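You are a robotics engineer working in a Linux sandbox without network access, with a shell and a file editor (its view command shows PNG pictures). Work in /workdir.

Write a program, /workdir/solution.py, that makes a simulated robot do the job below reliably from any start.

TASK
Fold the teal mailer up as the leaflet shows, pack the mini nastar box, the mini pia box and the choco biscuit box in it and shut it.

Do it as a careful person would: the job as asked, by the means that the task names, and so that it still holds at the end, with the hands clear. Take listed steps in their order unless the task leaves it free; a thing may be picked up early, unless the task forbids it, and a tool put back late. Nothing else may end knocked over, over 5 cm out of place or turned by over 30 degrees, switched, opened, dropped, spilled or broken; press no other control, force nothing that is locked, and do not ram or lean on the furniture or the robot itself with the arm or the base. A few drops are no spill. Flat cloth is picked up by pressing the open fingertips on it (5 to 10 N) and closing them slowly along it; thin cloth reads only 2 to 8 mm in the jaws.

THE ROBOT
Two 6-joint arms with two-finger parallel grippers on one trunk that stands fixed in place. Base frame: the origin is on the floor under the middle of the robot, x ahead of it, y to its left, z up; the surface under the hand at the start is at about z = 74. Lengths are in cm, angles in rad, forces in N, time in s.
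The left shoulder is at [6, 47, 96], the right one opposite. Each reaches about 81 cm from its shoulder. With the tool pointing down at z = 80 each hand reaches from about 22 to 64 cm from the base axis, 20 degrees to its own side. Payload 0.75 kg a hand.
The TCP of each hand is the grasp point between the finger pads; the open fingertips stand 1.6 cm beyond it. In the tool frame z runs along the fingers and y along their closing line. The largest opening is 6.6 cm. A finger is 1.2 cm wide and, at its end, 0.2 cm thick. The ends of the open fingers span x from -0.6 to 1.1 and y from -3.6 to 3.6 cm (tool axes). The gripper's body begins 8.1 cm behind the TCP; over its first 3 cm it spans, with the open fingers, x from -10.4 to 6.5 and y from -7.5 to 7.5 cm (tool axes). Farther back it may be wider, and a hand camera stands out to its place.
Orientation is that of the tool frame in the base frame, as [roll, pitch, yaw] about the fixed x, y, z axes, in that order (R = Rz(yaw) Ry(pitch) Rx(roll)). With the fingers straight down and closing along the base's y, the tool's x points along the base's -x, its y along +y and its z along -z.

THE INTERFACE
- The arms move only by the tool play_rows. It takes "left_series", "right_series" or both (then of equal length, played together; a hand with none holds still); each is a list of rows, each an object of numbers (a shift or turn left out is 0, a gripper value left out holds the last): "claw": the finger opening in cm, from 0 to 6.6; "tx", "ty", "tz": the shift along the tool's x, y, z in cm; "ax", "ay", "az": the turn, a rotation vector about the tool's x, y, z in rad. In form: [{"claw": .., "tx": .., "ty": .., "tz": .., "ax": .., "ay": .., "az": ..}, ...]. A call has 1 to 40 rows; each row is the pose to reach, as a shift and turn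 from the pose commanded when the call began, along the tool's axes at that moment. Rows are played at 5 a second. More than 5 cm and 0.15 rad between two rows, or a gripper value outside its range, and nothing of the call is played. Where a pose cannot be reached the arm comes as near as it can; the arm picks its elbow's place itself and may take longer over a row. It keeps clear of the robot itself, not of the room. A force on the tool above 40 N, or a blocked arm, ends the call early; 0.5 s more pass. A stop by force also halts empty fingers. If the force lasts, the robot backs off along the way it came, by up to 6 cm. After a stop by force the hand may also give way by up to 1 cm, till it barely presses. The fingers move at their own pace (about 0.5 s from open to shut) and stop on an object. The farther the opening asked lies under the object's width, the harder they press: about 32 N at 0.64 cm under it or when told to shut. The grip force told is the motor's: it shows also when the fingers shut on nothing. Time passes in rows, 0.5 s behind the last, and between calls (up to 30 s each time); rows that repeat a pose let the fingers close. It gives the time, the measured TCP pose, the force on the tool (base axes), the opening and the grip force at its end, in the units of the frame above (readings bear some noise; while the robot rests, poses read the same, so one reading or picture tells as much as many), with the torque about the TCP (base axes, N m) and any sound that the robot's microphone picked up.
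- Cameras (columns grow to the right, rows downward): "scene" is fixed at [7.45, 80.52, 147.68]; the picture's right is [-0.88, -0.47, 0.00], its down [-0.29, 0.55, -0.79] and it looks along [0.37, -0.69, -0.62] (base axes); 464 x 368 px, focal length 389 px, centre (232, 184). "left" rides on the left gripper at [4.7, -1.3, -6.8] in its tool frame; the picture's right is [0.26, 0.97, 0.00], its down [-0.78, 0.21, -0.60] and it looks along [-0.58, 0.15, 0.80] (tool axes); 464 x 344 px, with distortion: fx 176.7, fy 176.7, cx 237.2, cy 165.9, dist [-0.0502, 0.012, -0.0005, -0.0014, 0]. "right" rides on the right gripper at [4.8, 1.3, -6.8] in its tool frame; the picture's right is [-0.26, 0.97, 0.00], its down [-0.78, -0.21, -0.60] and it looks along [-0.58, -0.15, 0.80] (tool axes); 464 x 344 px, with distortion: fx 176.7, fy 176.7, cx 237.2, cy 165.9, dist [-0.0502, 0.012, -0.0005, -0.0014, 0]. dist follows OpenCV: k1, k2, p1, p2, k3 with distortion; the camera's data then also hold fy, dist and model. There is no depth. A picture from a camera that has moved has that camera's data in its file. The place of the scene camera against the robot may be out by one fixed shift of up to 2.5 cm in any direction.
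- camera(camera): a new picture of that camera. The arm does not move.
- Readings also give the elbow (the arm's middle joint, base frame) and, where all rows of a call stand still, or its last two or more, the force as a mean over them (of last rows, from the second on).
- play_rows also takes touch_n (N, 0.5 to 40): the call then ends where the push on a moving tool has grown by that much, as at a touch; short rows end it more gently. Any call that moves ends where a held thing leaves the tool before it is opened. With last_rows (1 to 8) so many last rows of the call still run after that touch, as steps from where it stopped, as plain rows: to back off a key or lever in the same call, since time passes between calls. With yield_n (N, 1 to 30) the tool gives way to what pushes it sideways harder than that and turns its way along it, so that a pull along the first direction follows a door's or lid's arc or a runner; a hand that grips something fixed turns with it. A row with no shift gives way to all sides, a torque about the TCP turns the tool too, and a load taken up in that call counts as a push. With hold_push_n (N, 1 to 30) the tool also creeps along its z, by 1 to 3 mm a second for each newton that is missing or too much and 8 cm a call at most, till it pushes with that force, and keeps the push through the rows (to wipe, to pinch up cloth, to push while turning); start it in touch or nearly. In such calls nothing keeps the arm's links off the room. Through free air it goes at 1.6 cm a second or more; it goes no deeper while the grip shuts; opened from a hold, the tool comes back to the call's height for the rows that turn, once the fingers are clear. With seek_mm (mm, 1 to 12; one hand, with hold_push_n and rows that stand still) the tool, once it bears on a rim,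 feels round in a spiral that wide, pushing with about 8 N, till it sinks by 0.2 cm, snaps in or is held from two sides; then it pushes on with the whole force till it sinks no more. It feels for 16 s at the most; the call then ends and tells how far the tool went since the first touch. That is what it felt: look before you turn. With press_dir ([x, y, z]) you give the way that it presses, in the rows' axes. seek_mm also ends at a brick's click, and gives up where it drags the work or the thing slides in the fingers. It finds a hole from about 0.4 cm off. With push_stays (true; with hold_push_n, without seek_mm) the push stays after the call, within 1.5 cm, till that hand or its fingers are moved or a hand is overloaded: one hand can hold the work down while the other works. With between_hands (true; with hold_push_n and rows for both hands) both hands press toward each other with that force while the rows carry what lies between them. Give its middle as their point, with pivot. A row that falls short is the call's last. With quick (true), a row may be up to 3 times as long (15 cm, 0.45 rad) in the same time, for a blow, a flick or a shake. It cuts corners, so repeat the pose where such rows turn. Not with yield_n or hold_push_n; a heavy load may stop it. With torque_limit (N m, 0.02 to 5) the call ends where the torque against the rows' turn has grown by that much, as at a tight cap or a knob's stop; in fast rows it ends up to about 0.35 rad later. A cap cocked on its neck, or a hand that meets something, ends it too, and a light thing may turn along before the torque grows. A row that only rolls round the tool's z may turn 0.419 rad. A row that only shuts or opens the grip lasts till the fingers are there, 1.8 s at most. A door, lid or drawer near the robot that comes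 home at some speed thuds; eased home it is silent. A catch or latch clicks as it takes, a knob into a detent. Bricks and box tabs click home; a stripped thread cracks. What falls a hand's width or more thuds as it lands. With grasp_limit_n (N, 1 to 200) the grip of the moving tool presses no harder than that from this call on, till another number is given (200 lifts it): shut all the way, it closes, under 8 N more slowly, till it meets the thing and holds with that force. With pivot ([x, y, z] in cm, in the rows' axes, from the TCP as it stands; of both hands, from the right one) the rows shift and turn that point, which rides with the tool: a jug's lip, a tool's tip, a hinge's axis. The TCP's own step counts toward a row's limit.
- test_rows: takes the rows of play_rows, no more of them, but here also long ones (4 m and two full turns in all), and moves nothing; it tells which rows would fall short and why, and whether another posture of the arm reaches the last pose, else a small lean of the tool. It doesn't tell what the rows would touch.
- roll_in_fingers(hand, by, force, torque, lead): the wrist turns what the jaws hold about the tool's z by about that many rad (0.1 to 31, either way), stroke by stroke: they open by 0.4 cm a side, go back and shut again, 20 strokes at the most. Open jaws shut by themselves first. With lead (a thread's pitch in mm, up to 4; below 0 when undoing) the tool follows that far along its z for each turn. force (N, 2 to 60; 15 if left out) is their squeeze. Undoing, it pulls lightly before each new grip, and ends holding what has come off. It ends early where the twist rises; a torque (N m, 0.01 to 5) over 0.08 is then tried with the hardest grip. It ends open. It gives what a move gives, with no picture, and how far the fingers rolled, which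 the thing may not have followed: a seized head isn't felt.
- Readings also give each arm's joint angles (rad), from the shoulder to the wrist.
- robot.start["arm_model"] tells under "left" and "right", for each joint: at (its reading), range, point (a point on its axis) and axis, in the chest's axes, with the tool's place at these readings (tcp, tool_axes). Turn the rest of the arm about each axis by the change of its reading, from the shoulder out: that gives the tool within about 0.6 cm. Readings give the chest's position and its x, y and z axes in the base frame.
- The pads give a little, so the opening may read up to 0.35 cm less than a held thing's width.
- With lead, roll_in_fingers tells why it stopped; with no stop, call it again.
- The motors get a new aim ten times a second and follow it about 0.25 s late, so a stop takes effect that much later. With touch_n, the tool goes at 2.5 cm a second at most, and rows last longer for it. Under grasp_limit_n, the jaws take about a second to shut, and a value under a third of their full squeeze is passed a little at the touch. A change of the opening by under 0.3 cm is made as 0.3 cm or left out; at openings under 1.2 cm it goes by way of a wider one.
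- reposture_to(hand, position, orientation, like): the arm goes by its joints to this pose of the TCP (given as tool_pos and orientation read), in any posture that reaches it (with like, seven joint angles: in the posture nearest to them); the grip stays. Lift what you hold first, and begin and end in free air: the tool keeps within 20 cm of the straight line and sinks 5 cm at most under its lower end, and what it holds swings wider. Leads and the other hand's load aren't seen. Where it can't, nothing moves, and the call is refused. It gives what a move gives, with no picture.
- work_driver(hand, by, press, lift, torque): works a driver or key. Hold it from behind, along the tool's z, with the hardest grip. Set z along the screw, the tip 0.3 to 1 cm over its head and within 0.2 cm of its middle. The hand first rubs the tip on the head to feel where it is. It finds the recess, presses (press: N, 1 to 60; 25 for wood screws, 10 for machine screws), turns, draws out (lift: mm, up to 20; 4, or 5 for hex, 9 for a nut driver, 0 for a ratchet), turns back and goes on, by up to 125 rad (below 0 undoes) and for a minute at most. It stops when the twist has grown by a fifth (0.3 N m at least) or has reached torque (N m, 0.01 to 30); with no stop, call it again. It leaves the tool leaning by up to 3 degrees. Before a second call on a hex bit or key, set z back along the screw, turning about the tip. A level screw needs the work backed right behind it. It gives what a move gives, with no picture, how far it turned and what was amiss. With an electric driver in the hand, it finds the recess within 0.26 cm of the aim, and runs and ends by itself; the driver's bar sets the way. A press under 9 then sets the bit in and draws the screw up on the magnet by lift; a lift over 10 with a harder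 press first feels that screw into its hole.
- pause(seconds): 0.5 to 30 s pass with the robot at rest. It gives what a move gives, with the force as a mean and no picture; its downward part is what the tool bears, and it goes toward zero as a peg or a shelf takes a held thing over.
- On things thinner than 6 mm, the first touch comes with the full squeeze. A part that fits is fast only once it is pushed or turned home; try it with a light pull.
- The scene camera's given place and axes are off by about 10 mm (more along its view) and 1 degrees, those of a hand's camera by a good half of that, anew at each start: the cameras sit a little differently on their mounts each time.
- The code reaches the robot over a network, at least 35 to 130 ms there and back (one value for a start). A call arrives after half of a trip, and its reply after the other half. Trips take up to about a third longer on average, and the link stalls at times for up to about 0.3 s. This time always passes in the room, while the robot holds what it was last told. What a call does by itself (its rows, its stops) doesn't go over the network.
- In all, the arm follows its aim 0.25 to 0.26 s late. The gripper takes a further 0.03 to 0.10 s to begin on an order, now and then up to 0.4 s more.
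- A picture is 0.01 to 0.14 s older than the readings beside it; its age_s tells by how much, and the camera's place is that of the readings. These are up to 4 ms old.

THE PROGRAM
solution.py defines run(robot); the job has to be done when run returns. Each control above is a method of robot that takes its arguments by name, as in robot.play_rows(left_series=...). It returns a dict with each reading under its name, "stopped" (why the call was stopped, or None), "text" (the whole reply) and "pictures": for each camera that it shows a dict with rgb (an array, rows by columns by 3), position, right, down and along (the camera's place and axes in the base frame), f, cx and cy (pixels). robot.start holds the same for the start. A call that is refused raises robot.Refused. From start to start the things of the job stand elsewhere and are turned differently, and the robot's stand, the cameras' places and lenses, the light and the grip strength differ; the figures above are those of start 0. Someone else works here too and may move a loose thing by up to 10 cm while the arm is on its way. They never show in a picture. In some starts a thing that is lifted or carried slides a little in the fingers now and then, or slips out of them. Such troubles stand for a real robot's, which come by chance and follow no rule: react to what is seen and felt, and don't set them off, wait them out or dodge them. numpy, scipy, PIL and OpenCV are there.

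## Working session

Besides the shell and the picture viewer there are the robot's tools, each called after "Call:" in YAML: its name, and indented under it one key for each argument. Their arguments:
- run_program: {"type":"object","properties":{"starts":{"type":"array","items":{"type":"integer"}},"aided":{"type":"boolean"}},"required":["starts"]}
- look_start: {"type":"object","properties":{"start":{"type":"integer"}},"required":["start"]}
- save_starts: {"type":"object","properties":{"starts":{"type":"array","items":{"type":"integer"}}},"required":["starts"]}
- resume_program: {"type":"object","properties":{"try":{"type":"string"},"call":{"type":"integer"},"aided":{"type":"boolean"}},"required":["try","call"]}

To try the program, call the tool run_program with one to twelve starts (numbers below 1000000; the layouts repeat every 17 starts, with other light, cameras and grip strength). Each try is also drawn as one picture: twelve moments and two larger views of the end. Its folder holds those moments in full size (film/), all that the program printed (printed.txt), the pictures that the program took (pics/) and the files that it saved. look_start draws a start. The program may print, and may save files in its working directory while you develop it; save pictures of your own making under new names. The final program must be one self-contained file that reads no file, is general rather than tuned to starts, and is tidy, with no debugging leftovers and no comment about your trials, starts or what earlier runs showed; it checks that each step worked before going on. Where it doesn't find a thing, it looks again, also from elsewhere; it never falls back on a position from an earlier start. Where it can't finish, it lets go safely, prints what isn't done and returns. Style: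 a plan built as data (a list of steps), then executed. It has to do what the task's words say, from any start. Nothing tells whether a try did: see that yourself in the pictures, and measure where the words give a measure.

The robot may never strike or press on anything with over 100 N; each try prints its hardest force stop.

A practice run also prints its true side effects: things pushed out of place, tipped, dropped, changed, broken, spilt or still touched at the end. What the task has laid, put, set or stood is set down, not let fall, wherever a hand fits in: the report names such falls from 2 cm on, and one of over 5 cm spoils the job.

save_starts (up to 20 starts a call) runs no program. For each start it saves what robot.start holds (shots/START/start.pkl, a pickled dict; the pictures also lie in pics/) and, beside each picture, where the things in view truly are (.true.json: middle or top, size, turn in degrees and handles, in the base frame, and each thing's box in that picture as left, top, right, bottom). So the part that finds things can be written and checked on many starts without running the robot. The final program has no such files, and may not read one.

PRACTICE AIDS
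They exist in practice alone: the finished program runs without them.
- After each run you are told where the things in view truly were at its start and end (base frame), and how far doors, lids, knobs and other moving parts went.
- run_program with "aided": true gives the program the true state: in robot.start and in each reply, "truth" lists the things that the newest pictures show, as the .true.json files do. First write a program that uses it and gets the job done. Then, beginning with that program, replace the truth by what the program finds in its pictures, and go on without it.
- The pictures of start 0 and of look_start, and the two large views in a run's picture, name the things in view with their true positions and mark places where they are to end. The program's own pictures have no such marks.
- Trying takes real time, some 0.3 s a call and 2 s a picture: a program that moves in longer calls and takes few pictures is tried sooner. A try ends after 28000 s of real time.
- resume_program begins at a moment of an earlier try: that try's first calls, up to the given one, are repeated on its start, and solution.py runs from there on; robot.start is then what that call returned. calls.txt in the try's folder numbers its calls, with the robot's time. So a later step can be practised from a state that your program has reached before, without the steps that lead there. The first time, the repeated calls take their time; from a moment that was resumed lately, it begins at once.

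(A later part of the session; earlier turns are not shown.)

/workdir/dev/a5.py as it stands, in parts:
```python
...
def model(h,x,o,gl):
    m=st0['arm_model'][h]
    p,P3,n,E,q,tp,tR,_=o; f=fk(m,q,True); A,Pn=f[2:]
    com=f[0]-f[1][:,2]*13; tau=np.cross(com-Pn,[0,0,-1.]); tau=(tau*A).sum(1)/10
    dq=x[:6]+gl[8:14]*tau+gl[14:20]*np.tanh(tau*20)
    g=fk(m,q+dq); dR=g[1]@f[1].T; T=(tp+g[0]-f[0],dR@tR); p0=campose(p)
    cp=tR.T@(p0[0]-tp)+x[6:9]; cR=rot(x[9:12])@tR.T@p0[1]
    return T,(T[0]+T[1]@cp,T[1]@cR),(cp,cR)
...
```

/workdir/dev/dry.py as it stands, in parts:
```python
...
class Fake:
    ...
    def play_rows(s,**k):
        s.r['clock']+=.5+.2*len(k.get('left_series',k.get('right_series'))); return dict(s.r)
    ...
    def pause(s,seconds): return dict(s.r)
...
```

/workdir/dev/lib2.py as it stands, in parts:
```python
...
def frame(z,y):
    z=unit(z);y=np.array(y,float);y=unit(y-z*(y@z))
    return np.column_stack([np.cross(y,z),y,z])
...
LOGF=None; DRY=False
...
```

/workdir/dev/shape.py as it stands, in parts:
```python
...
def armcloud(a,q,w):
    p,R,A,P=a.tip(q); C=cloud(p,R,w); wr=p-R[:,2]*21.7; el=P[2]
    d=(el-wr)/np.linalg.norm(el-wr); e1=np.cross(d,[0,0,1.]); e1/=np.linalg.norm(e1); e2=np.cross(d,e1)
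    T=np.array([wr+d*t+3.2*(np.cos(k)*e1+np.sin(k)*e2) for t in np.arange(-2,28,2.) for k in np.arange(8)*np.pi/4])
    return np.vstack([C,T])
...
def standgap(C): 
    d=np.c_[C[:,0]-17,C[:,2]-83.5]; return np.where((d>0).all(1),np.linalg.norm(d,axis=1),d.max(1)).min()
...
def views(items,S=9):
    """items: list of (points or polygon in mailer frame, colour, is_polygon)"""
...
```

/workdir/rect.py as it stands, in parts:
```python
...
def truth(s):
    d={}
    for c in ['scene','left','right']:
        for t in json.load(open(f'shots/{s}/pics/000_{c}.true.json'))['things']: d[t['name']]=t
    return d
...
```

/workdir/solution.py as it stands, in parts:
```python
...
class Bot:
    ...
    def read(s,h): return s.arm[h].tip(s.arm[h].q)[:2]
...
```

```bash
cd /workdir; mkdir -p src; cat > src/core.py <<'EOF'
import numpy as np
import cv2
from scipy.ndimage import map_coordinates
from scipy.optimize import least_squares
from scipy.spatial.transform import Rotation

HANDS = ('left', 'right')
SIDE = {'left': -1, 'right': 1}
OTHER = {'left': 'right', 'right': 'left'}
UP = np.array([0, 0, 1.0])
OPEN = 6.6
TIP = np.array([0.42, 0, 1.72])                      # middle of the fingertips, tool frame
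JOINTS = [0, 1, 3, 4, 5, 6]
STIFFNESS = np.array([75, 250, 227, 78, 100, 10.4])  # N m / rad
LAG = np.array([4.5, 11, 8, 3, 3.5, 7]) * 1e-3       # rad by which friction holds a joint back


class Trouble(Exception):
    """A step did not work out."""


def sind(a):
    return np.sin(np.radians(a))


def cosd(a):
    return np.cos(np.radians(a))


def unit(v):
    v = np.asarray(v, float)
    return v / np.linalg.norm(v)


def rot(v):
    return cv2.Rodrigues(np.asarray(v, float))[0]


def rotvec(R):
    return Rotation.from_matrix(R).as_rotvec()


def wrap(a, period=360):
    return (a + period / 2) % period - period / 2


def span(a, b, step):
    """Values from a (left out) to b in even steps."""
    return np.linspace(a, b, int(np.ceil(abs(b - a) / step)) + 1)[1:]


class Aim:
    """Where the middle of the fingertips is to be, how the tool lies, its opening and the force it exerts."""

    def __init__(self, p, R, claw, push=(0, 0, 0)):
        self.p, self.R, self.claw, self.push = np.array(p, float), R, claw, np.array(push, float)

    def but(self, shift=0.0, back=0.0, claw=None, push=None):
        return Aim(self.p + shift - back * self.R[:, 2], self.R, self.claw if claw is None else claw,
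                   self.push if push is None else push)

    def towards(self, other, f):
        return Aim(self.p + f * (other.p - self.p), self.R @ rot(f * rotvec(self.R.T @ other.R)),
                   self.claw + f * (other.claw - self.claw), self.push + f * (other.push - self.push))


class Arm:
    """Kinematics of one arm, with the offsets between its read and its true joint angles."""

    def __init__(self, model, chest):
        self.at = np.array(model['at'])[JOINTS]
        self.low, self.high = np.array(model['range'])[JOINTS].T + [[0.03], [-0.03]]
        self.points = np.array(model['point'])[JOINTS] + chest
        self.axes = [unit(model['axis'][j]) for j in JOINTS]
        self.tcp = np.array(model['tcp']) + chest
        self.tool = Rotation.from_matrix(np.array(model['tool_axes']).T).as_matrix()
        self.offsets = np.zeros(6)
        self.lag = np.zeros(6)
        self.q = self.q_aim = self.q_sent = self.aim = self.width = None

    def chain(self, q):
        R, t, axes, points = np.eye(3), np.zeros(3), [], []
        for axis, point, angle in zip(self.axes, self.points, q - self.at):
            axes.append(R @ axis)
            points.append(R @ point + t)
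            turn = rot(axis * angle)
            t, R = t + R @ (point - turn @ point), R @ turn
        return R @ self.tcp + t, R @ self.tool, np.array(axes), np.array(points)

    def tip(self, q):
        p, R, axes, points = self.chain(q + self.offsets)
        return p + R @ TIP, R, axes, points

    def solve(self, aim, q):
        """Joint angles near q that reach the aim, or None."""
        for _ in range(60):
            p, R, axes, points = self.tip(q)
            error = np.r_[aim.p - p, 20 * rotvec(aim.R @ R.T)]
            if np.abs(error).max() < 0.004:
                return q
            J = np.vstack([np.cross(axes, p - points).T, 20 * axes.T])
            step = np.linalg.solve(J.T @ J + 0.05 * np.eye(6), J.T @ error)
            q = np.clip(q + step / max(1, np.abs(step).max() / 0.3), self.low, self.high)
        return None

    def posture(self, aim):
        """Joint angles for the aim with the elbow up and the wrist bent down, or None."""
        x, y, _ = aim.p - 21.7 * aim.R[:, 2] - self.points[1]
        for roll in (0, -1.6, 1.6, -2.8, 2.8):
            q = self.solve(aim, np.array([np.arctan2(-y, x) * self.yaw_sense(), 0.4, 1.3, 0, 1.2, roll]))
            if q is not None and q[4] > 0.15 and q[2] > 0.3 and abs(q[3]) < 2.3:
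                return q
        return None

    def yaw_sense(self):
        return -np.sign(self.axes[0][2])

    def command(self, q, push):
        """Joint angles to send so that the soft joints come to q and exert the push."""
        self.lag = np.clip(self.lag + 3 * (q - self.q_aim), -LAG, LAG)
        self.q_aim = q
        p, _, axes, points = self.tip(q)
        return q + self.lag + np.cross(axes, p - points) @ push / 100 / STIFFNESS

    def settle(self):
        """Take the measured pose as the commanded one."""
        self.q_aim = self.q_sent = self.q
        self.lag = np.zeros(6)
        self.aim = Aim(*self.tip(self.q)[:2], self.aim.claw if self.aim else self.width)


class Rig:
    """Moves the two arms."""

    def __init__(self, robot):
        self.robot = robot
        start = robot.start
        start = dev.start(robot)  #DEV
        self.arms = {h: Arm(start['arm_model'][h], start['chest position']) for h in HANDS}
        self.note(start)
        for arm in self.arms.values():
            arm.settle()

    def note(self, reply):
        self.reply = reply
        for hand, arm in self.arms.items():
            arm.q = np.array(reply[hand + '_joint angles'])[JOINTS]
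            arm.width = reply[hand + '_gripper_width']

    def play(self, hand, track, **options):
        """Play a list of (joint angles, aim); returns False if the robot cut it short."""
        arm = self.arms[hand]
        dev.check(self, hand, track)  #DEV
        rows, last = [], arm.q_sent
        for q, aim in track:
            sent = arm.command(q, aim.push)
            (p0, R0), (p1, R1) = arm.chain(last)[:2], arm.chain(sent)[:2]
            parts = int(max(np.linalg.norm(p1 - p0) / 4.6, np.linalg.norm(rotvec(R0.T @ R1)) / 0.14)) + 1
            rows += [(last + (sent - last) * (k + 1) / parts, aim) for k in range(parts)]
            last = sent
        for first in range(0, len(rows), 40):
            p0, R0 = arm.chain(arm.q_sent)[:2]
            series = []
            for arm.q_sent, arm.aim in rows[first:first + 40]:
                p, R = arm.chain(arm.q_sent)[:2]
                values = np.r_[R0.T @ (p - p0), rotvec(R0.T @ R), np.clip(arm.aim.claw, 0, OPEN)]
                series.append(dict(zip(('tx', 'ty', 'tz', 'ax', 'ay', 'az', 'claw'), map(float, values))))
            dev.before(self)  #DEV
            self.note(self.robot.play_rows(**{hand + '_series': series}, **options))
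            dev.moved(self, hand)  #DEV
            if self.reply['stopped']:
                arm.settle()
                return False
        return True

    def go(self, hand, *aims, step=1.0, rest=1, **options):
        """Move the fingertips along straight lines through the aims, step cm a row."""
        arm = self.arms[hand]
        track, q, last = [], arm.q_aim, arm.aim
        for aim in aims:
            rows = max(1, np.linalg.norm(aim.p - last.p) / step, np.linalg.norm(aim.push - last.push) / 3,
                       np.linalg.norm(rotvec(last.R.T @ aim.R)) / 0.11)
            for f in span(0, 1, 1 / rows + 1e-9):
                between = last.towards(aim, f)
                q = arm.solve(between, q)
                if q is None:
                    raise Trouble(f'the {hand} hand cannot reach {between.p.round()}')
                track.append((q, between))
            last = aim
        return self.play(hand, track + track[-1:] * rest, **options)

    def swing(self, hand, aim):
        """Move through free air by the joints."""
        arm = self.arms[hand]
        goal = arm.posture(aim)
        if goal is None:
            raise Trouble(f'the {hand} hand cannot reach {aim.p.round()}')
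        rows = max(np.abs(goal - arm.q_aim).max() / 0.12, np.linalg.norm(aim.p - arm.aim.p) / 3.5, 1)
        return self.play(hand, [(arm.q_aim + f * (goal - arm.q_aim), aim) for f in span(0, 1, 1 / rows)])

    def grip(self, hand, claw, limit=200, rest=3):
        return self.go(hand, self.arms[hand].aim.but(claw=claw), rest=rest, grasp_limit_n=limit)

    def wait(self, seconds):
        self.note(self.robot.pause(seconds=seconds))
EOF
cat > src/model.py <<'EOF'


# The mailer. Its frame: u along the long side, v toward the lid, w up; fold angles in degrees.
TABLE = 74.0
CARD = 0.3
WALL_V, WALL_H, EAR_U, SIDE_U, LID_V, WING_U, FLAP_V = 4.9, 7.3, 8.48, 8.83, 12.19, 7.68, 21.66
TOP_U, INNER_U, END_U, WING_TIP = 16.12, 16.8, 23.92, (14.0, 17.6)


def mirrored(half):
    return half + [(-u, v) for u, v in half[::-1]]


def panel_table():
    """name: (parent, point on the hinge, hinge axis, outline in the flat blank)"""
    table = {
        'base': (None, None, None, mirrored([(SIDE_U, -4.9), (SIDE_U, 4.9)])),
        'front': ('base', (0, -WALL_V), (-1, 0, 0), mirrored([(8.45, -4.9), (8.45, -12.2)])),
        'back': ('base', (0, WALL_V), (1, 0, 0), mirrored([(8.45, 4.9), (8.45, LID_V)])),
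        'lid': ('back', (0, LID_V), (1, 0, 0), mirrored([(7.7, LID_V), (7.7, FLAP_V)])),
        'flap': ('lid', (0, FLAP_V), (1, 0, 0),
                 mirrored([(7.2, FLAP_V), (7.2, 26.3), (6.95, 27.3), (6.2, 28.08), (5.2, 28.35)])),
    }
    ear = [(8.45, 5.2), (12.5, 5.2), (12.86, 5.6), (12.86, 10.45), (10.3, 11.9), (8.45, 12.0)]
    wing = [(7.7, 12.45), (9.3, 12.8), (10.7, 13.5), (12.3, 14.7), (14.0, 16.5), (14.0, 18.7), (7.7, 21.03)]
    for hand, s in SIDE.items():
        for name, parent, u, outline in (
                ('front ear', 'front', EAR_U, [(u, -v) for u, v in ear]),
                ('back ear', 'back', EAR_U, ear),
                ('wing', 'lid', WING_U, wing),
                ('outer', 'base', SIDE_U, [(SIDE_U, -5), (TOP_U, -5), (TOP_U, 5), (SIDE_U, 5)]),
                ('top', hand + ' outer', TOP_U, [(TOP_U, -4.62), (INNER_U, -4.62), (INNER_U, 4.62), (TOP_U, 4.62)]),
                ('inner', hand + ' top', INNER_U, [(INNER_U, -4.62), (END_U, -4.33), (END_U, 4.33), (INNER_U, 4.62)])):
            table[f'{hand} {name}'] = (parent, (s * u, 0), (0, -s, 0), [(s * a, b) for a, b in outline])
    return table


PANELS = panel_table()


def panel_pose(name, angles):
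    """Rotation and shift that take a panel from the flat blank to its folded place."""
    parent, point, axis, _ = PANELS[name]
    if parent is None:
        return np.eye(3), np.zeros(3)
    R, t = panel_pose(parent, angles)
    turn, point = rot(np.radians(angles.get(name, 0)) * np.array(axis)), np.array([*point, CARD / 2])
    return R @ turn, t + R @ (point - turn @ point)


def folded(name, point, angles):
    R, t = panel_pose(name, angles)
    return np.asarray(point, float) @ R.T + t


def heading(azimuth, elevation):
    return np.array([cosd(elevation) * cosd(azimuth), cosd(elevation) * sind(azimuth), sind(elevation)])


class Mailer:
    """What is known of the mailer: its place and its fold angles."""

    def __init__(self, x, y, yaw):
        self.pose = np.array([x, y, yaw], float)
        self.angles = {name: 0.0 for name in PANELS if name != 'base'}

    @property
    def R(self):
        return rot(UP * np.radians(self.pose[2]))

    def world(self, point):
        return np.asarray(point, float) @ self.R.T + [*self.pose[:2], TABLE]

    def local(self, point):
        return (np.asarray(point, float) - [*self.pose[:2], TABLE]) @ self.R

    def aim(self, tip, wrist, across, claw, lens, push=(0, 0, 0), centred=False):
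        """An aim given in the mailer's frame.

        One fingertip (or with centred, the middle of both) is at tip, the wrist lies in the direction wrist,
        the other finger in the direction across, and the hand's camera is on the side lens."""
        z = -unit(wrist)
        y = unit(np.asarray(across, float) - z * (z @ across))
        middle = np.asarray(tip, float) + (0 if centred else claw / 2 * y)
        y = y * np.sign(np.cross(y, z) @ lens)
        return Aim(self.world(middle), self.R @ np.column_stack([np.cross(y, z), y, z]), claw, self.R @ push)
EOF
cat > dev/dev.py <<'EOF'
"""dev hooks: logging, truth, clearance, checkpoints"""
import pickle,sys,os,numpy as np,cv2
sys.path.insert(0,'/workdir/dev'); import shape
from scipy.spatial import cKDTree
np.set_printoptions(precision=2,suppress=True,linewidth=200)
M=None; JOB=None; DRY=False; LOGF=None; TRUTH={}; REC=[]; SNAP=[]; QUIET=False; IGNORE=()
def log(*a):
    global LOGF
    if LOGF is None: LOGF=open('log.txt','w')
    print(*a,file=LOGF,flush=True)
def start(robot):
    TRUTH.update({t['name']:t for t in robot.start.get('truth',[])})
    if 'arm_model' in robot.start: return robot.start
    r=dict(robot.pause(seconds=.5)); r['arm_model']=pickle.load(open('/workdir/shots/5/start.pkl','rb'))['arm_model']; return r
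def before(rig):
    if DRY: rig.robot.dry(rig)
def loc(p): return JOB.box.local(p) if getattr(JOB,'box',None) else p
def moved(rig,h):
    a=rig.arms[h]; r=rig.reply; R=JOB.box.R if getattr(JOB,'box',None) else np.eye(3)
    f=lambda v:' '.join('%.1f'%x for x in v)
    if not QUIET or r['stopped']: log(f"{r['clock']:.0f} {h[0]} [{f(loc(a.aim.p))}] e",' '.join('%.2f'%x for x in (a.tip(a.q)[0]-a.aim.p)@R),'F',' '.join('%.0f'%x for x in np.array(r.get(h+'_mean force',r[h+'_force']))@R),'w',a.width,'STOP '+str(r['stopped'])[:90] if r['stopped'] else '')
    extra=[l[:130] for l in r['text'].split('\n') if l.strip() and not l.startswith(('left_','right_','chest','clock','left joints','right joints','stops so'))]
    if extra: log('   ',extra)
def panel_points(box):
    out={}
    for n,(_,_,_,o) in M.PANELS.items():
        if n not in _PP:
            o=np.array(o,np.float32); lo,hi=o.min(0),o.max(0)
            G=np.stack(np.meshgrid(np.arange(lo[0],hi[0]+.01,.4),np.arange(lo[1],hi[1]+.01,.4)),-1).reshape(-1,2)
            G=G[[cv2.pointPolygonTest(o,(float(x),float(y)),False)>=0 for x,y in G]]; _PP[n]=np.c_[G,np.full(len(G),.15)]
        out[n]=box.world(M.folded(n,_PP[n],box.angles))
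    return out
_PP={}
NF=2*len(shape.FING)
def check(rig,h,track):
    if not DRY and not os.environ.get('CHECK'): return
    o=rig.arms[M.OTHER[h]]; CO=shape.armcloud(o,o.q_aim,o.aim.claw); a=rig.arms[h]; box=getattr(JOB,'box',None); worst={}
    PP=panel_points(box) if box else {}
    for k in sorted({*range(0,len(track),2),len(track)-1}):
        q,aim=track[k]; C=shape.armcloud(a,q,aim.claw); ang=getattr(aim,'angles',None)
        if ang: 
            keep=dict(box.angles); box.angles.update(ang); PP=panel_points(box); box.angles=keep
        g={'hands':shape.gap(CO,C)-1,'stand':shape.standgap(C)-.5,'table':C[NF:,2].min()-74,'j5':q[4]*3,'j3':q[2]*2,'j6':(3.1-abs(q[5]))*5}
        T=cKDTree(C[NF:]); Fi=cKDTree(C[:NF][np.tile(shape.FING[:,2]<-3,2)]); TO=cKDTree(CO[np.r_[np.tile(shape.FING[:,2]<-2,2),np.ones(len(CO)-NF,bool)]])
        for n,P in PP.items():
            g['body-'+n]=T.query(P,distance_upper_bound=3)[0].min(); g['fing-'+n]=Fi.query(P,distance_upper_bound=3)[0].min()+.6
            if ang: g['other-'+n]=TO.query(P,distance_upper_bound=3)[0].min()+.4
        for n,v in g.items():
            if v<worst.get(n,(1.0,))[0]: worst[n]=(v,k)
    if worst: log('   CLOSE',h[0],loc(track[-1][1].p).round(1),len(track),' '.join(f'{n}:{v:.1f}@{k}' for n,(v,k) in worst.items()))
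def snap(tag=''):
    if not DRY: return
    b=JOB.box; items=[(M.folded(n,np.c_[np.array(o),np.full(len(o),.15)],b.angles),(0,150,150),True) for n,(_,_,_,o) in M.PANELS.items()]
    for h,c in (('left',(200,0,0)),('right',(0,0,200))):
        a=JOB.rig.arms[h]; items.append((b.local(shape.armcloud(a,a.q_aim,a.aim.claw)),c,False))
    cv2.imwrite(f'/tmp/dry/{tag}.png',shape.views(items)[...,::-1])
NAMES={'front':'front wall','back':'back wall','lid':'lid','flap':'tuck flap'}
for _h in ('left','right'):
    NAMES.update({f'{_h} {a}':f'{_h} {b}' for a,b in (('front ear','front ear'),('back ear','back ear'),('wing','lid wing'),('outer','outer wall'),('top','wall top'),('inner','inner wall'))})
def true_angles(tr): return {n:tr['teal mailer '+t]['now'] for n,t in NAMES.items() if 'teal mailer '+t in tr}
def true_pose(tr):
    if 'teal mailer' not in tr: return None
    t=tr['teal mailer']; p=np.array([*t['centre'][:2],t['yaw']],float); A=[np.array([0,0.])];B=[p[:2]]; ang=true_angles(TRUTH)
    for n,v in NAMES.items():
        if 'teal mailer '+v in tr and (n.endswith('outer') or n in('front','back') or (n.endswith(('top','inner')) and abs(ang.get(n.split()[0]+' outer',9))<1)): A.append(M.PANELS[n][1]);B.append(tr['teal mailer '+v]['pivot'][:2])
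    A=np.array(A)@[1,1j];B=np.array(B)@[1,1j]; a=A-A.mean(); z=(B-B.mean())@a.conj()+150*np.exp(1j*np.radians(p[2])); z/=abs(z); c=B.mean()-z*A.mean()
    return np.array([c.real,c.imag,np.degrees(np.angle(z))])
def short(n): return ''.join(w[0] for w in n.split()) if ' ' in n else n
def seen(cam,reply,tag=''):
    tr={t['name']:t for t in reply.get('truth',[])}; TRUTH.update(tr); rig=JOB.rig
    REC.append(dict(cam=cam,pic=reply['pictures'][cam],q={h:a.q for h,a in rig.arms.items()},w={h:a.width for h,a in rig.arms.items()},truth=tr,tag=tag,clock=rig.reply['clock'],box=(JOB.box.pose.copy(),dict(JOB.box.angles)) if getattr(JOB,'box',None) else None))
    if tr and not DRY:
        t=tr.get('teal mailer')
        log('  see',cam[0],tag,' '.join(f'{short(n)}={v:.0f}' for n,v in sorted(true_angles(tr).items()) if abs(v)>.9),true_pose(tr).round(1) if t else '','tilt %d'%t['tilt'] if t and t['tilt'] else '')
    return tr
def checkpoint(name):
    st={k:v for k,v in JOB.__dict__.items() if k not in('rig','robot')}
    pickle.dump((pack(st),{h:pack({k:v for k,v in a.__dict__.items()}) for h,a in JOB.rig.arms.items()}),open(f'cp_{name.replace(" ","_")}.pkl','wb'))
    log('==',name,'at',JOB.rig.reply['clock'])
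def pack(o):
    if isinstance(o,dict): return {k:pack(v) for k,v in o.items()}
    if isinstance(o,list): return [pack(v) for v in o]
    if hasattr(o,'__dict__') and hasattr(M,type(o).__name__): return ('OBJ',type(o).__name__,pack(o.__dict__))
    return o
def unpack(o):
    if isinstance(o,dict): return {k:unpack(v) for k,v in o.items()}
    if isinstance(o,list): return [unpack(v) for v in o]
    if isinstance(o,tuple) and len(o)==3 and isinstance(o[0],str) and o[0]=='OBJ':
        x=object.__new__(getattr(M,o[1])); x.__dict__.update(unpack(o[2])); return x
    return o
def restore(run,name):
    st,arms=pickle.load(open(f'/workdir/runs/{run}/cp_{name.replace(" ","_")}.pkl','rb'))
    JOB.__dict__.update(unpack(st))
    for h,a in JOB.rig.arms.items(): a.__dict__.update(unpack(arms[h]))
def save(): pickle.dump(REC,open('rec.pkl','wb'))
EOF
python3 - <<'EOF'
import pickle,numpy as np
st=pickle.load(open('/workdir/shots/5/start.pkl','rb'))
for h in ('left','right'):
    m=st['arm_model'][h]; print(np.round(m['at'],2),np.round(m['range'],2).tolist(),np.round(m['axis'],2).tolist(),np.round(m['point'],1).tolist())
print([k for k in st])
import json,glob
names=set()
for f in glob.glob('/workdir/shots/*/pics/*.true.json'):
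    names|={t['name'] for t in json.load(open(f))['things']}
print(sorted(names))
EOF
```

```text
[ 0.75  0.32  0.    1.43 -0.    1.42  0.75] [[-3.05, 3.05], [-1.82, 1.22], [0.0, 0.0], [0.03, 3.11], [-3.05, 3.05], [-1.83, 2.2], [-3.05, 3.05]] [[0.0, 0.0, -1.0], [0.68, 0.73, 0.0], [0.0, 0.0, 0.0], [0.68, 0.73, 0.0], [-0.72, 0.67, 0.18], [0.68, 0.73, 0.0], [0.02, -0.02, 1.0]] [[6.0, 47.0, -4.8], [6.0, 47.0, 0.0], [6.0, 47.0, 0.0], [17.1, 36.6, 26.6], [31.4, 23.1, 23.0], [38.6, 16.4, 21.2], [38.4, 16.6, 10.8]]
[0.91 0.3  0.   1.33 0.   1.54 0.9 ] [[-3.05, 3.05], [-1.82, 1.22], [0.0, 0.0], [0.03, 3.11], [-3.05, 3.05], [-1.83, 2.2], [-3.05, 3.05]] [[0.0, 0.0, 1.0], [-0.79, 0.61, 0.0], [0.0, 0.0, 0.0], [-0.79, 0.61, 0.0], [0.61, 0.79, -0.06], [-0.79, 0.61, 0.0], [-0.02, -0.02, -1.0]] [[6.0, -47.0, -4.8], [6.0, -47.0, 0.0], [6.0, -47.0, 0.0], [14.9, -35.5, 26.9], [27.2, -19.8, 25.8], [33.3, -11.9, 25.2], [33.2, -12.1, 14.8]]
['stopped', 'text', 'clock', 'left_tool_pos', 'left_orientation', 'left_force', 'left_moment', 'left_gripper_width', 'left_grasp_force', 'left_joint angles', 'left_elbow', 'right_tool_pos', 'right_orientation', 'right_force', 'right_moment', 'right_gripper_width', 'right_grasp_force', 'right_joint angles', 'right_elbow', 'chest position', 'chest axes', 'pictures', 'arm_model']
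['choco biscuit box', 'mini nastar box', 'mini pia box', 'teal mailer', 'teal mailer back wall', 'teal mailer front wall', 'teal mailer inside', 'teal mailer left back ear', 'teal mailer left front ear', 'teal mailer left inner wall', 'teal mailer left lid wing', 'teal mailer left outer wall', 'teal mailer left wall top', 'teal mailer lid', 'teal mailer right back ear', 'teal mailer right front ear', 'teal mailer right inner wall', 'teal mailer right lid wing', 'teal mailer right outer wall', 'teal mailer right wall top', 'teal mailer tuck flap']
```

```bash
cd /workdir; python3 - <<'EOF'
s=open('src/core.py').read()
s=s.replace("""                between = last.towards(aim, f)
""","""                between = last.towards(aim, f)
                between.angles = getattr(aim, 'angles', None)  #DEV
""")
s=s.replace("np.arctan2(-y, x) * self.yaw_sense()","np.arctan2(y, x) * self.axes[0][2]")
s=s.replace("""    def yaw_sense(self):
        return -np.sign(self.axes[0][2])

""","")
open('src/core.py','w').write(s)
EOF
cat > src/fold.py <<'EOF'


WALL_SIGN = {'front': -1, 'back': 1}
KEEP = 0.59          # part of a fold that stays after it was held for some seconds


def tag(aim, angles):  #DEV
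    aim.angles = angles  #DEV
    return aim  #DEV


class Folding:
    """The moves that fold the mailer."""

    def reach(self, hand, aim, back=0.0, up=5.0):
        """Swing to a place clear of the aim and come to it in a straight line."""
        self.rig.swing(hand, aim.but(UP * up, back))
        self.rig.go(hand, aim, step=1.5)

    def leave(self, hand, back=0.0, up=5.0, out=0.0):
        aim = self.rig.arms[hand].aim.but(push=(0, 0, 0))
        self.rig.go(hand, aim, aim.but(UP * up + self.box.R @ [SIDE[hand] * out, 0, 0], back), step=2, rest=0)

    def hold(self, hand, u, v, force=22):
        """Press the blank on the table with both open fingertips."""
        s = SIDE[hand]
        aim = self.box.aim((u, v, CARD + 0.32), heading(0, 52) * [s, 1, 1], (0, 1, 0), OPEN, (s, 0, 0), centred=True)
        self.reach(hand, aim.but(UP), back=3)
        self.rig.go(hand, aim, aim.but(push=-UP * force), step=0.4, rest=2)

    def pry(self, hand, panel, edge, v, lens, folds):
        """Raise a flat panel by its cut edge: the closing jaw presses on the edge and friction carries it."""
        box, rig, s = self.box, self.rig, SIDE[hand]

        def at(tip, claw=OPEN, push=(0, 0, 0)):
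            aim = box.aim(tip, heading(0, 81) * [s, 1, 1], (-s, 0, 0), OPEN, lens, push)
            return aim.but(claw=claw)

        self.reach(hand, at((s * (edge + 1), v, 1.2)))
        rig.go(hand, at((s * (edge + 0.7), v, 0.1)), at((s * (edge + 0.1), v, 0.05)),
               at((s * (edge - 0.1), v, 0.05), push=(-8 * s, 0, 0)), step=0.3)
        rig.grip(hand, 0, limit=9)
        path = []
        for f in span(0, 1, 0.1):
            angles = {name: angle * f for name, angle in folds.items()}
            tilt = sum(angles.values())
            tip = folded(panel, (s * edge, v, 0.05), angles)
            path.append(tag(at(tip, 0, (-8 * s * cosd(tilt), 0, -3 * sind(tilt))), angles))
        rig.go(hand, *path, step=0.5)
        rig.wait(3)
        self.peek(hand, 'pried')
        rig.go(hand, rig.arms[hand].aim.but(box.R @ [s, 0, 0.3], claw=OPEN, push=(0, 0, 0)), grasp_limit_n=200)
        self.leave(hand, out=1.5, up=3)
        box.angles.update({name: angle * 0.5 for name, angle in folds.items()})
        self.peek(hand, 'free')

    def raise_wall(self, hand, wall, top=100):
        """Slide one finger under the raised ear and the wall, and swing the wall up."""
        box, rig, s, t = self.box, self.rig, SIDE[hand], WALL_SIGN[wall]
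        wrist, v = heading(0, 37) * [s, 1, 1], t * 10.5

        def at(tip, roll=0):
            across = heading(180, 53) * [s, 1, 1] * cosd(roll) + np.array([0, -t, 0]) * sind(roll)
            lens = np.cross(wrist, across) * -s
            return box.aim(tip, wrist, across, OPEN, lens)

        def on(angle):
            gap = 0.7 * max(0, cosd(1.2 * angle))
            return tag(at(folded(wall, (s * 7.0, v, -gap), {wall: angle}), 0.7 * max(0, angle - 15)), {wall: angle})

        self.reach(hand, at((s * 14.2, v, 1.5)))
        rig.go(hand, at((s * 13.8, v, 0.6)), at((s * 10, v, 0.6)), at((s * 8.8, v, 0.9)), on(15), step=0.6)
        self.peek(hand, 'under')
        rig.go(hand, *map(on, span(15, top, 8)))
        rig.wait(4)
        self.peek(hand, 'up')
        box.angles[wall] = top * KEEP
        rig.go(hand, *[tag(on(a), None) for a in span(top, top * KEEP - 15, 10)])
        self.leave(hand, out=9, up=2)
        self.peek(hand, 'free')

    def crease_wall(self, hand, wall, top):
        """Press a half raised wall down toward the base, so that it springs back to upright."""
        box, rig, s, t = self.box, self.rig, SIDE[hand], WALL_SIGN[wall]

        def on(angle, u=6.0, gap=0.0):
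            wrist = heading(t * np.interp(angle, [60, 130], [28, 5]), np.interp(angle, [60, 130], [32, 45])) * [s, 1, 1]
            gap += np.interp(angle, [50, 110], [1.0, 0.15])
            tip = folded(wall, (s * u, t * 11, -gap), {wall: angle})
            return box.aim(tip, wrist, (0, 1, 0), 0, -UP)

        start = box.angles[wall] - 5
        self.reach(hand, on(start, 14, 1.5), back=2, up=3)
        rig.go(hand, on(start, gap=1), *[tag(on(a), {wall: a}) for a in span(start, top, 8)])
        rig.wait(6)
        self.peek(hand, 'down')
        box.angles[wall] = top * KEEP
        end = top * KEEP - 15
        rig.go(hand, *[tag(on(a), {wall: max(a, top * KEEP)}) for a in span(top, end, 10)], on(end, 14, 1), step=1.5)
        self.leave(hand, out=3, up=3)
        self.peek(hand, 'free')

    def crease_tab(self, hand, panel, t, v, hinge, reach, top, elevation):
        """Fold an ear or a wing in and squeeze it toward the panel it hangs on, the other finger behind that."""
        box, rig, s = self.box, self.rig, SIDE[hand]
        parent = PANELS[panel][0]
        R = panel_pose(parent, box.angles)[0]
        behind = -R[:, 2]
        wrist = np.array([s * cosd(elevation), 0, 0]) + R[:, 1] * t * sind(elevation)

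        def on(angle, gap=0.0):
            angles = {**box.angles, panel: angle}
            tip = folded(panel, (s * (hinge + reach), v, -gap), angles)
            face = folded(parent, (0, v, 0), angles)
            claw = (face - tip) @ behind + np.interp(angle, [0, 40, 100, 125], [2.2, 0.8, 0.8, 0])
            return tag(box.aim(tip, wrist, behind, claw, -UP), {panel: angle})

        start = box.angles[panel]
        first = on(start - 5, 1.0)
        self.rig.swing(hand, first.but(UP, back=7))
        rig.go(hand, tag(first, None), step=1.5)
        rig.go(hand, *map(on, span(start, top, 9)))
        rig.wait(6)
        self.peek(hand, 'down')
        box.angles[panel] = top * KEEP
        rig.go(hand, *[tag(on(a), {panel: max(a, top * KEEP)}) for a in span(top, top * KEEP - 20, 12)])
        self.leave(hand, back=7, up=1)
        self.peek(hand, 'free')

    def raise_side(self, hand):
        """Slide one finger under the side wall and stand it up."""
        box, rig, s = self.box, self.rig, SIDE[hand]
        outer, v = hand + ' outer', -1.5

        def at(tip, elevation=37, lean=0):
            wrist = heading(0, elevation) * [s, 1, 1] - [0, sind(lean), 0]
            return box.aim(tip, wrist, heading(90 + elevation, 0)[[0, 2, 1]] * [s, 1, 1], OPEN, (0, 1, 0))

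        def on(angle):
            elevation = max(37, angle - 8)
            gap = 1.6 * max(0, sind(elevation - 7 - angle))
            return tag(at(folded(outer, (s * 14.6, v, -gap), {outer: angle}), elevation, angle / 9), {outer: angle})

        self.reach(hand, at((s * 25.5, v, 1.8)))
        rig.go(hand, at((s * 24.5, v, 0.7)), at((s * 18.3, v, 0.65)), at((s * 16.8, v, 0.9)), on(16), step=0.7)
        self.peek(hand, 'under')
        rig.go(hand, *map(on, span(16, 92, 8)))
        rig.wait(4)
        self.peek(hand, 'up')
        box.angles[outer] = 90 * KEEP
        rig.go(hand, *[tag(on(a), {outer: max(a, 53)}) for a in span(92, 44, 10)])
        self.leave(hand, back=11, up=0)
        self.peek(hand, 'free')

    def roll_side(self, hand):
        """One finger keeps the outer wall up while the other rolls the inner wall over and down."""
        box, rig, s = self.box, self.rig, SIDE[hand]
        v = -1.5

        def on(angle, reach=4.8):
            angles = {hand + ' outer': 90, hand + ' top': angle / 2, hand + ' inner': angle / 2}
            inside = folded(hand + ' inner', (s * (INNER_U + reach), v, 0), angles)
            outside = np.array([s * (SIDE_U + 0.15), v, np.interp(angle, [40, 90, 180], [6.4, 5.2, 7.45 - reach])])
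            across = unit(inside - outside)
            wrist = np.cross(across, [0, s, 0]) * -1 - [0, sind(np.interp(angle, [40, 120], [0, 9])), 0]
            return tag(box.aim(outside, wrist, across, np.linalg.norm(inside - outside), (0, 1, 0)), angles)

        first = on(40)
        rig.swing(hand, first.but(box.R @ [s * 11, 0, 1]))
        rig.go(hand, tag(first.but(box.R @ [s * 5, 0, -0.7]), None), tag(first.but(box.R @ [s * 2, 0, 0]), first.angles), first)
        self.peek(hand, 'up')
        rig.go(hand, *map(on, span(40, 100, 8)))
        self.peek(hand, 'flat')
        rig.go(hand, *map(on, span(100, 165, 8)))
        self.peek(hand, 'down')
        rig.go(hand, on(180))
        self.peek(hand, 'home')
        rig.grip(hand, 0)
        self.peek(hand, 'squeezed')
        box.angles.update(on(180).angles)
        rig.grip(hand, 3)
        self.leave(hand, up=7)
        self.peek(hand, 'free')
EOF
cat > dev/proto.py <<'EOF'


CAL={'left':[-0.71,-0.42,0.41,1.94,-2.44,-1.59],'right':[0.23,0.34,-0.18,-0.53,-2.94,5.58]}
class Job(Folding):
    def __init__(self,robot):
        dev.JOB=self; self.robot=robot; self.rig=Rig(robot)
        for h,a in self.rig.arms.items(): a.offsets=np.radians(CAL[h]); a.settle()
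        self.box=Mailer(35.66,5.76,-81.5)
    def peek(self,cam,tag='',sync=False):
        dev.snap(f'{self.rig.reply["clock"]:04.0f}_{tag}')
        tr=dev.seen(cam,self.robot.camera(camera=cam),tag)
        if dev.DRY: return
        if tag in('free','sync'):
            self.box.angles.update(dev.true_angles(tr))
            if 'teal mailer' in tr: self.box.pose=dev.true_pose(tr)+[.76,-.04,0]
    def park(self,hand):
        s=SIDE[hand]
        self.rig.swing(hand,self.box.aim((s*22,-3,16),heading(0,50)*[s,1,1],(0,1,0),OPEN,(s,0,0),centred=True))
    def drag(self,hand,goal):
        for i in range(3):
            e=np.array(goal)-self.box.pose
            if np.abs(e[:2]).max()<1 and abs(e[2])<2.5: break
            self.hold(hand,SIDE[hand]*2,3,12); a=self.rig.arms[hand].aim; new=Mailer(*goal)
            self.rig.go(hand,Aim(new.world(self.box.local(a.p)),new.R@self.box.R.T@a.R,a.claw,a.push),step=.7)
            self.box.pose=np.array(goal,float); self.leave(hand); self.peek(hand,'sync')
    def show(self): self.peek('scene','sync')
def run(robot):
    job=Job(robot)
    try:
        skip=RESUME is not None
        for name,steps in PLAN:
            if skip and name==RESUME[1]: skip=False; dev.restore(RESUME[0],name)
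            if skip: continue
            dev.checkpoint(name)
            for f,*args in steps: dev.log('-',f,*args); getattr(job,f)(*args)
            if name==UNTIL: break
        dev.checkpoint('end')
    except Trouble as e: dev.log('TROUBLE',e)
    finally: dev.save()
L,R='left','right'
PLAN=[('drag',[('park',R),('drag',L,(37,0,-90)),('show',)]),
 ('pry back',[('hold',L,-6,8),('pry',R,'right back ear',12.86,8,(0,-1,0),{'right back ear':45}),('leave',L)]),
 ('pry front',[('hold',L,-6,-8),('pry',R,'right front ear',12.86,-8,(0,-1,0),{'right front ear':45}),('leave',L)]),
 ('raise back',[('hold',L,-15,0),('raise_wall',R,'back')]),
 ('crease back',[('crease_wall',R,'back',148)]),
 ('raise front',[('raise_wall',R,'front')]),
 ('crease front',[('crease_wall',R,'front',148),('show',)]),
 ('right ears',[('crease_tab',R,'right back ear',1,8.4,EAR_U,3.4,150,27),('crease_tab',R,'right front ear',-1,-8.4,EAR_U,3.4,150,27)]),
 ('left ears',[('leave',L),('park',L),('hold',R,13,0),('crease_tab',L,'left back ear',1,8.4,EAR_U,3.4,150,27),('crease_tab',L,'left front ear',-1,-8.4,EAR_U,3.4,150,27),('show',)]),
 ('pry right',[('leave',R),('hold',L,-13,0),('pry',R,'right inner',END_U,-2.6,(0,-1,0),{'right top':28,'right inner':30})]),
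 ('raise right',[('raise_side',R)]),
 ('roll right',[('roll_side',R),('show',)]),
]
EOF
cat > dev/build.sh <<'EOF'
#!/bin/bash
# build.sh "<RESUME>" "<UNTIL>"
cd /workdir
{ echo "import sys; sys.path.insert(0,'/workdir/dev'); import dev, types"; cat src/core.py src/model.py src/fold.py dev/proto.py; echo "RESUME=${1:-None}; UNTIL=${2:-None}"; echo "dev.M=types.SimpleNamespace(**globals())"; } > solution.py
EOF
chmod +x dev/build.sh
cat > dev/dry.py <<'EOF'
import sys,pickle,runpy,os,glob,numpy as np
os.chdir('/workdir'); sys.path[:0]=['/workdir','/workdir/dev']; import rect,dev
g=runpy.run_path('/workdir/solution.py'); S=int(os.environ.get('S',5))
class Fake:
    def __init__(s):
        s.start=pickle.load(open(f'/workdir/shots/{S}/start.pkl','rb')); s.start['truth']=list(rect.truth(S).values()); s.r=dict(s.start); s.r['text']=''; s.r['stopped']=None
    def dry(s,rig):
        for h,a in rig.arms.items():
            q=np.zeros(7); q[g['JOINTS']]=a.q_aim; s.r[h+'_joint angles']=q; s.r[h+'_gripper_width']=a.aim.claw
    def play_rows(s,**k):
        s.r['clock']+=.5+.2*len(k.get('left_series',k.get('right_series'))); return dict(s.r)
    def camera(s,camera): return s.start
    def pause(s,seconds): s.r['clock']+=seconds; return dict(s.r)
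os.makedirs('/tmp/dry',exist_ok=True); [os.remove(f) for f in glob.glob('/tmp/dry/*.png')]; f=Fake(); os.chdir('/tmp/dry'); dev.DRY=True; dev.QUIET=True; g['run'](f)
print(''.join(l for l in open('log.txt') if not l.startswith('==')),'dry time',f.r['clock'])
EOF
dev/build.sh; time python3 dev/dry.py | cut -c1-170
```

```text
- park right
- drag left (37, 0, -90)
- show
- hold left -6 8
- pry right right back ear 12.86 8 (0, -1, 0) {'right back ear': 45}
- leave left
- hold left -6 -8
- pry right right front ear 12.86 -8 (0, -1, 0) {'right front ear': 45}
- leave left
- hold left -15 0
- raise_wall right back
   CLOSE r [ 5.  10.5  3.4] 17 fing-right back ear:0.7@14
   CLOSE r [6.  1.2 7. ] 16 fing-right back ear:0.7@6 fing-right wing:0.8@4 body-right wing:0.2@4
   CLOSE r [5.1 8.2 6.1] 13 fing-right back ear:0.7@8 fing-right wing:0.7@8 body-right wing:0.2@8
   CLOSE r [14.1  8.2  8.1] 6 body-right wing:0.2@0
- crease_wall right back 148
   CLOSE r [ 6.  -0.1  3.6] 23 fing-right wing:0.6@14 body-right wing:0.1@16 body-flap:0.4@10 fing-lid:0.8@14
   CLOSE r [14.   8.5  5.4] 15 body-right wing:0.1@4 fing-right wing:0.7@4 fing-lid:0.7@4
- raise_wall right front
   CLOSE r [ 12.2 -10.5   4.1] 5 stand:-1.0@4
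   CLOSE r [  5.  -10.5   3.4] 17 stand:-1.9@2 fing-right front ear:0.7@12
TROUBLE the right hand cannot reach [34. -6. 81.]
 dry time 141.2
real	0m2.819s
user	0m2.842s
sys	0m0.068s
```

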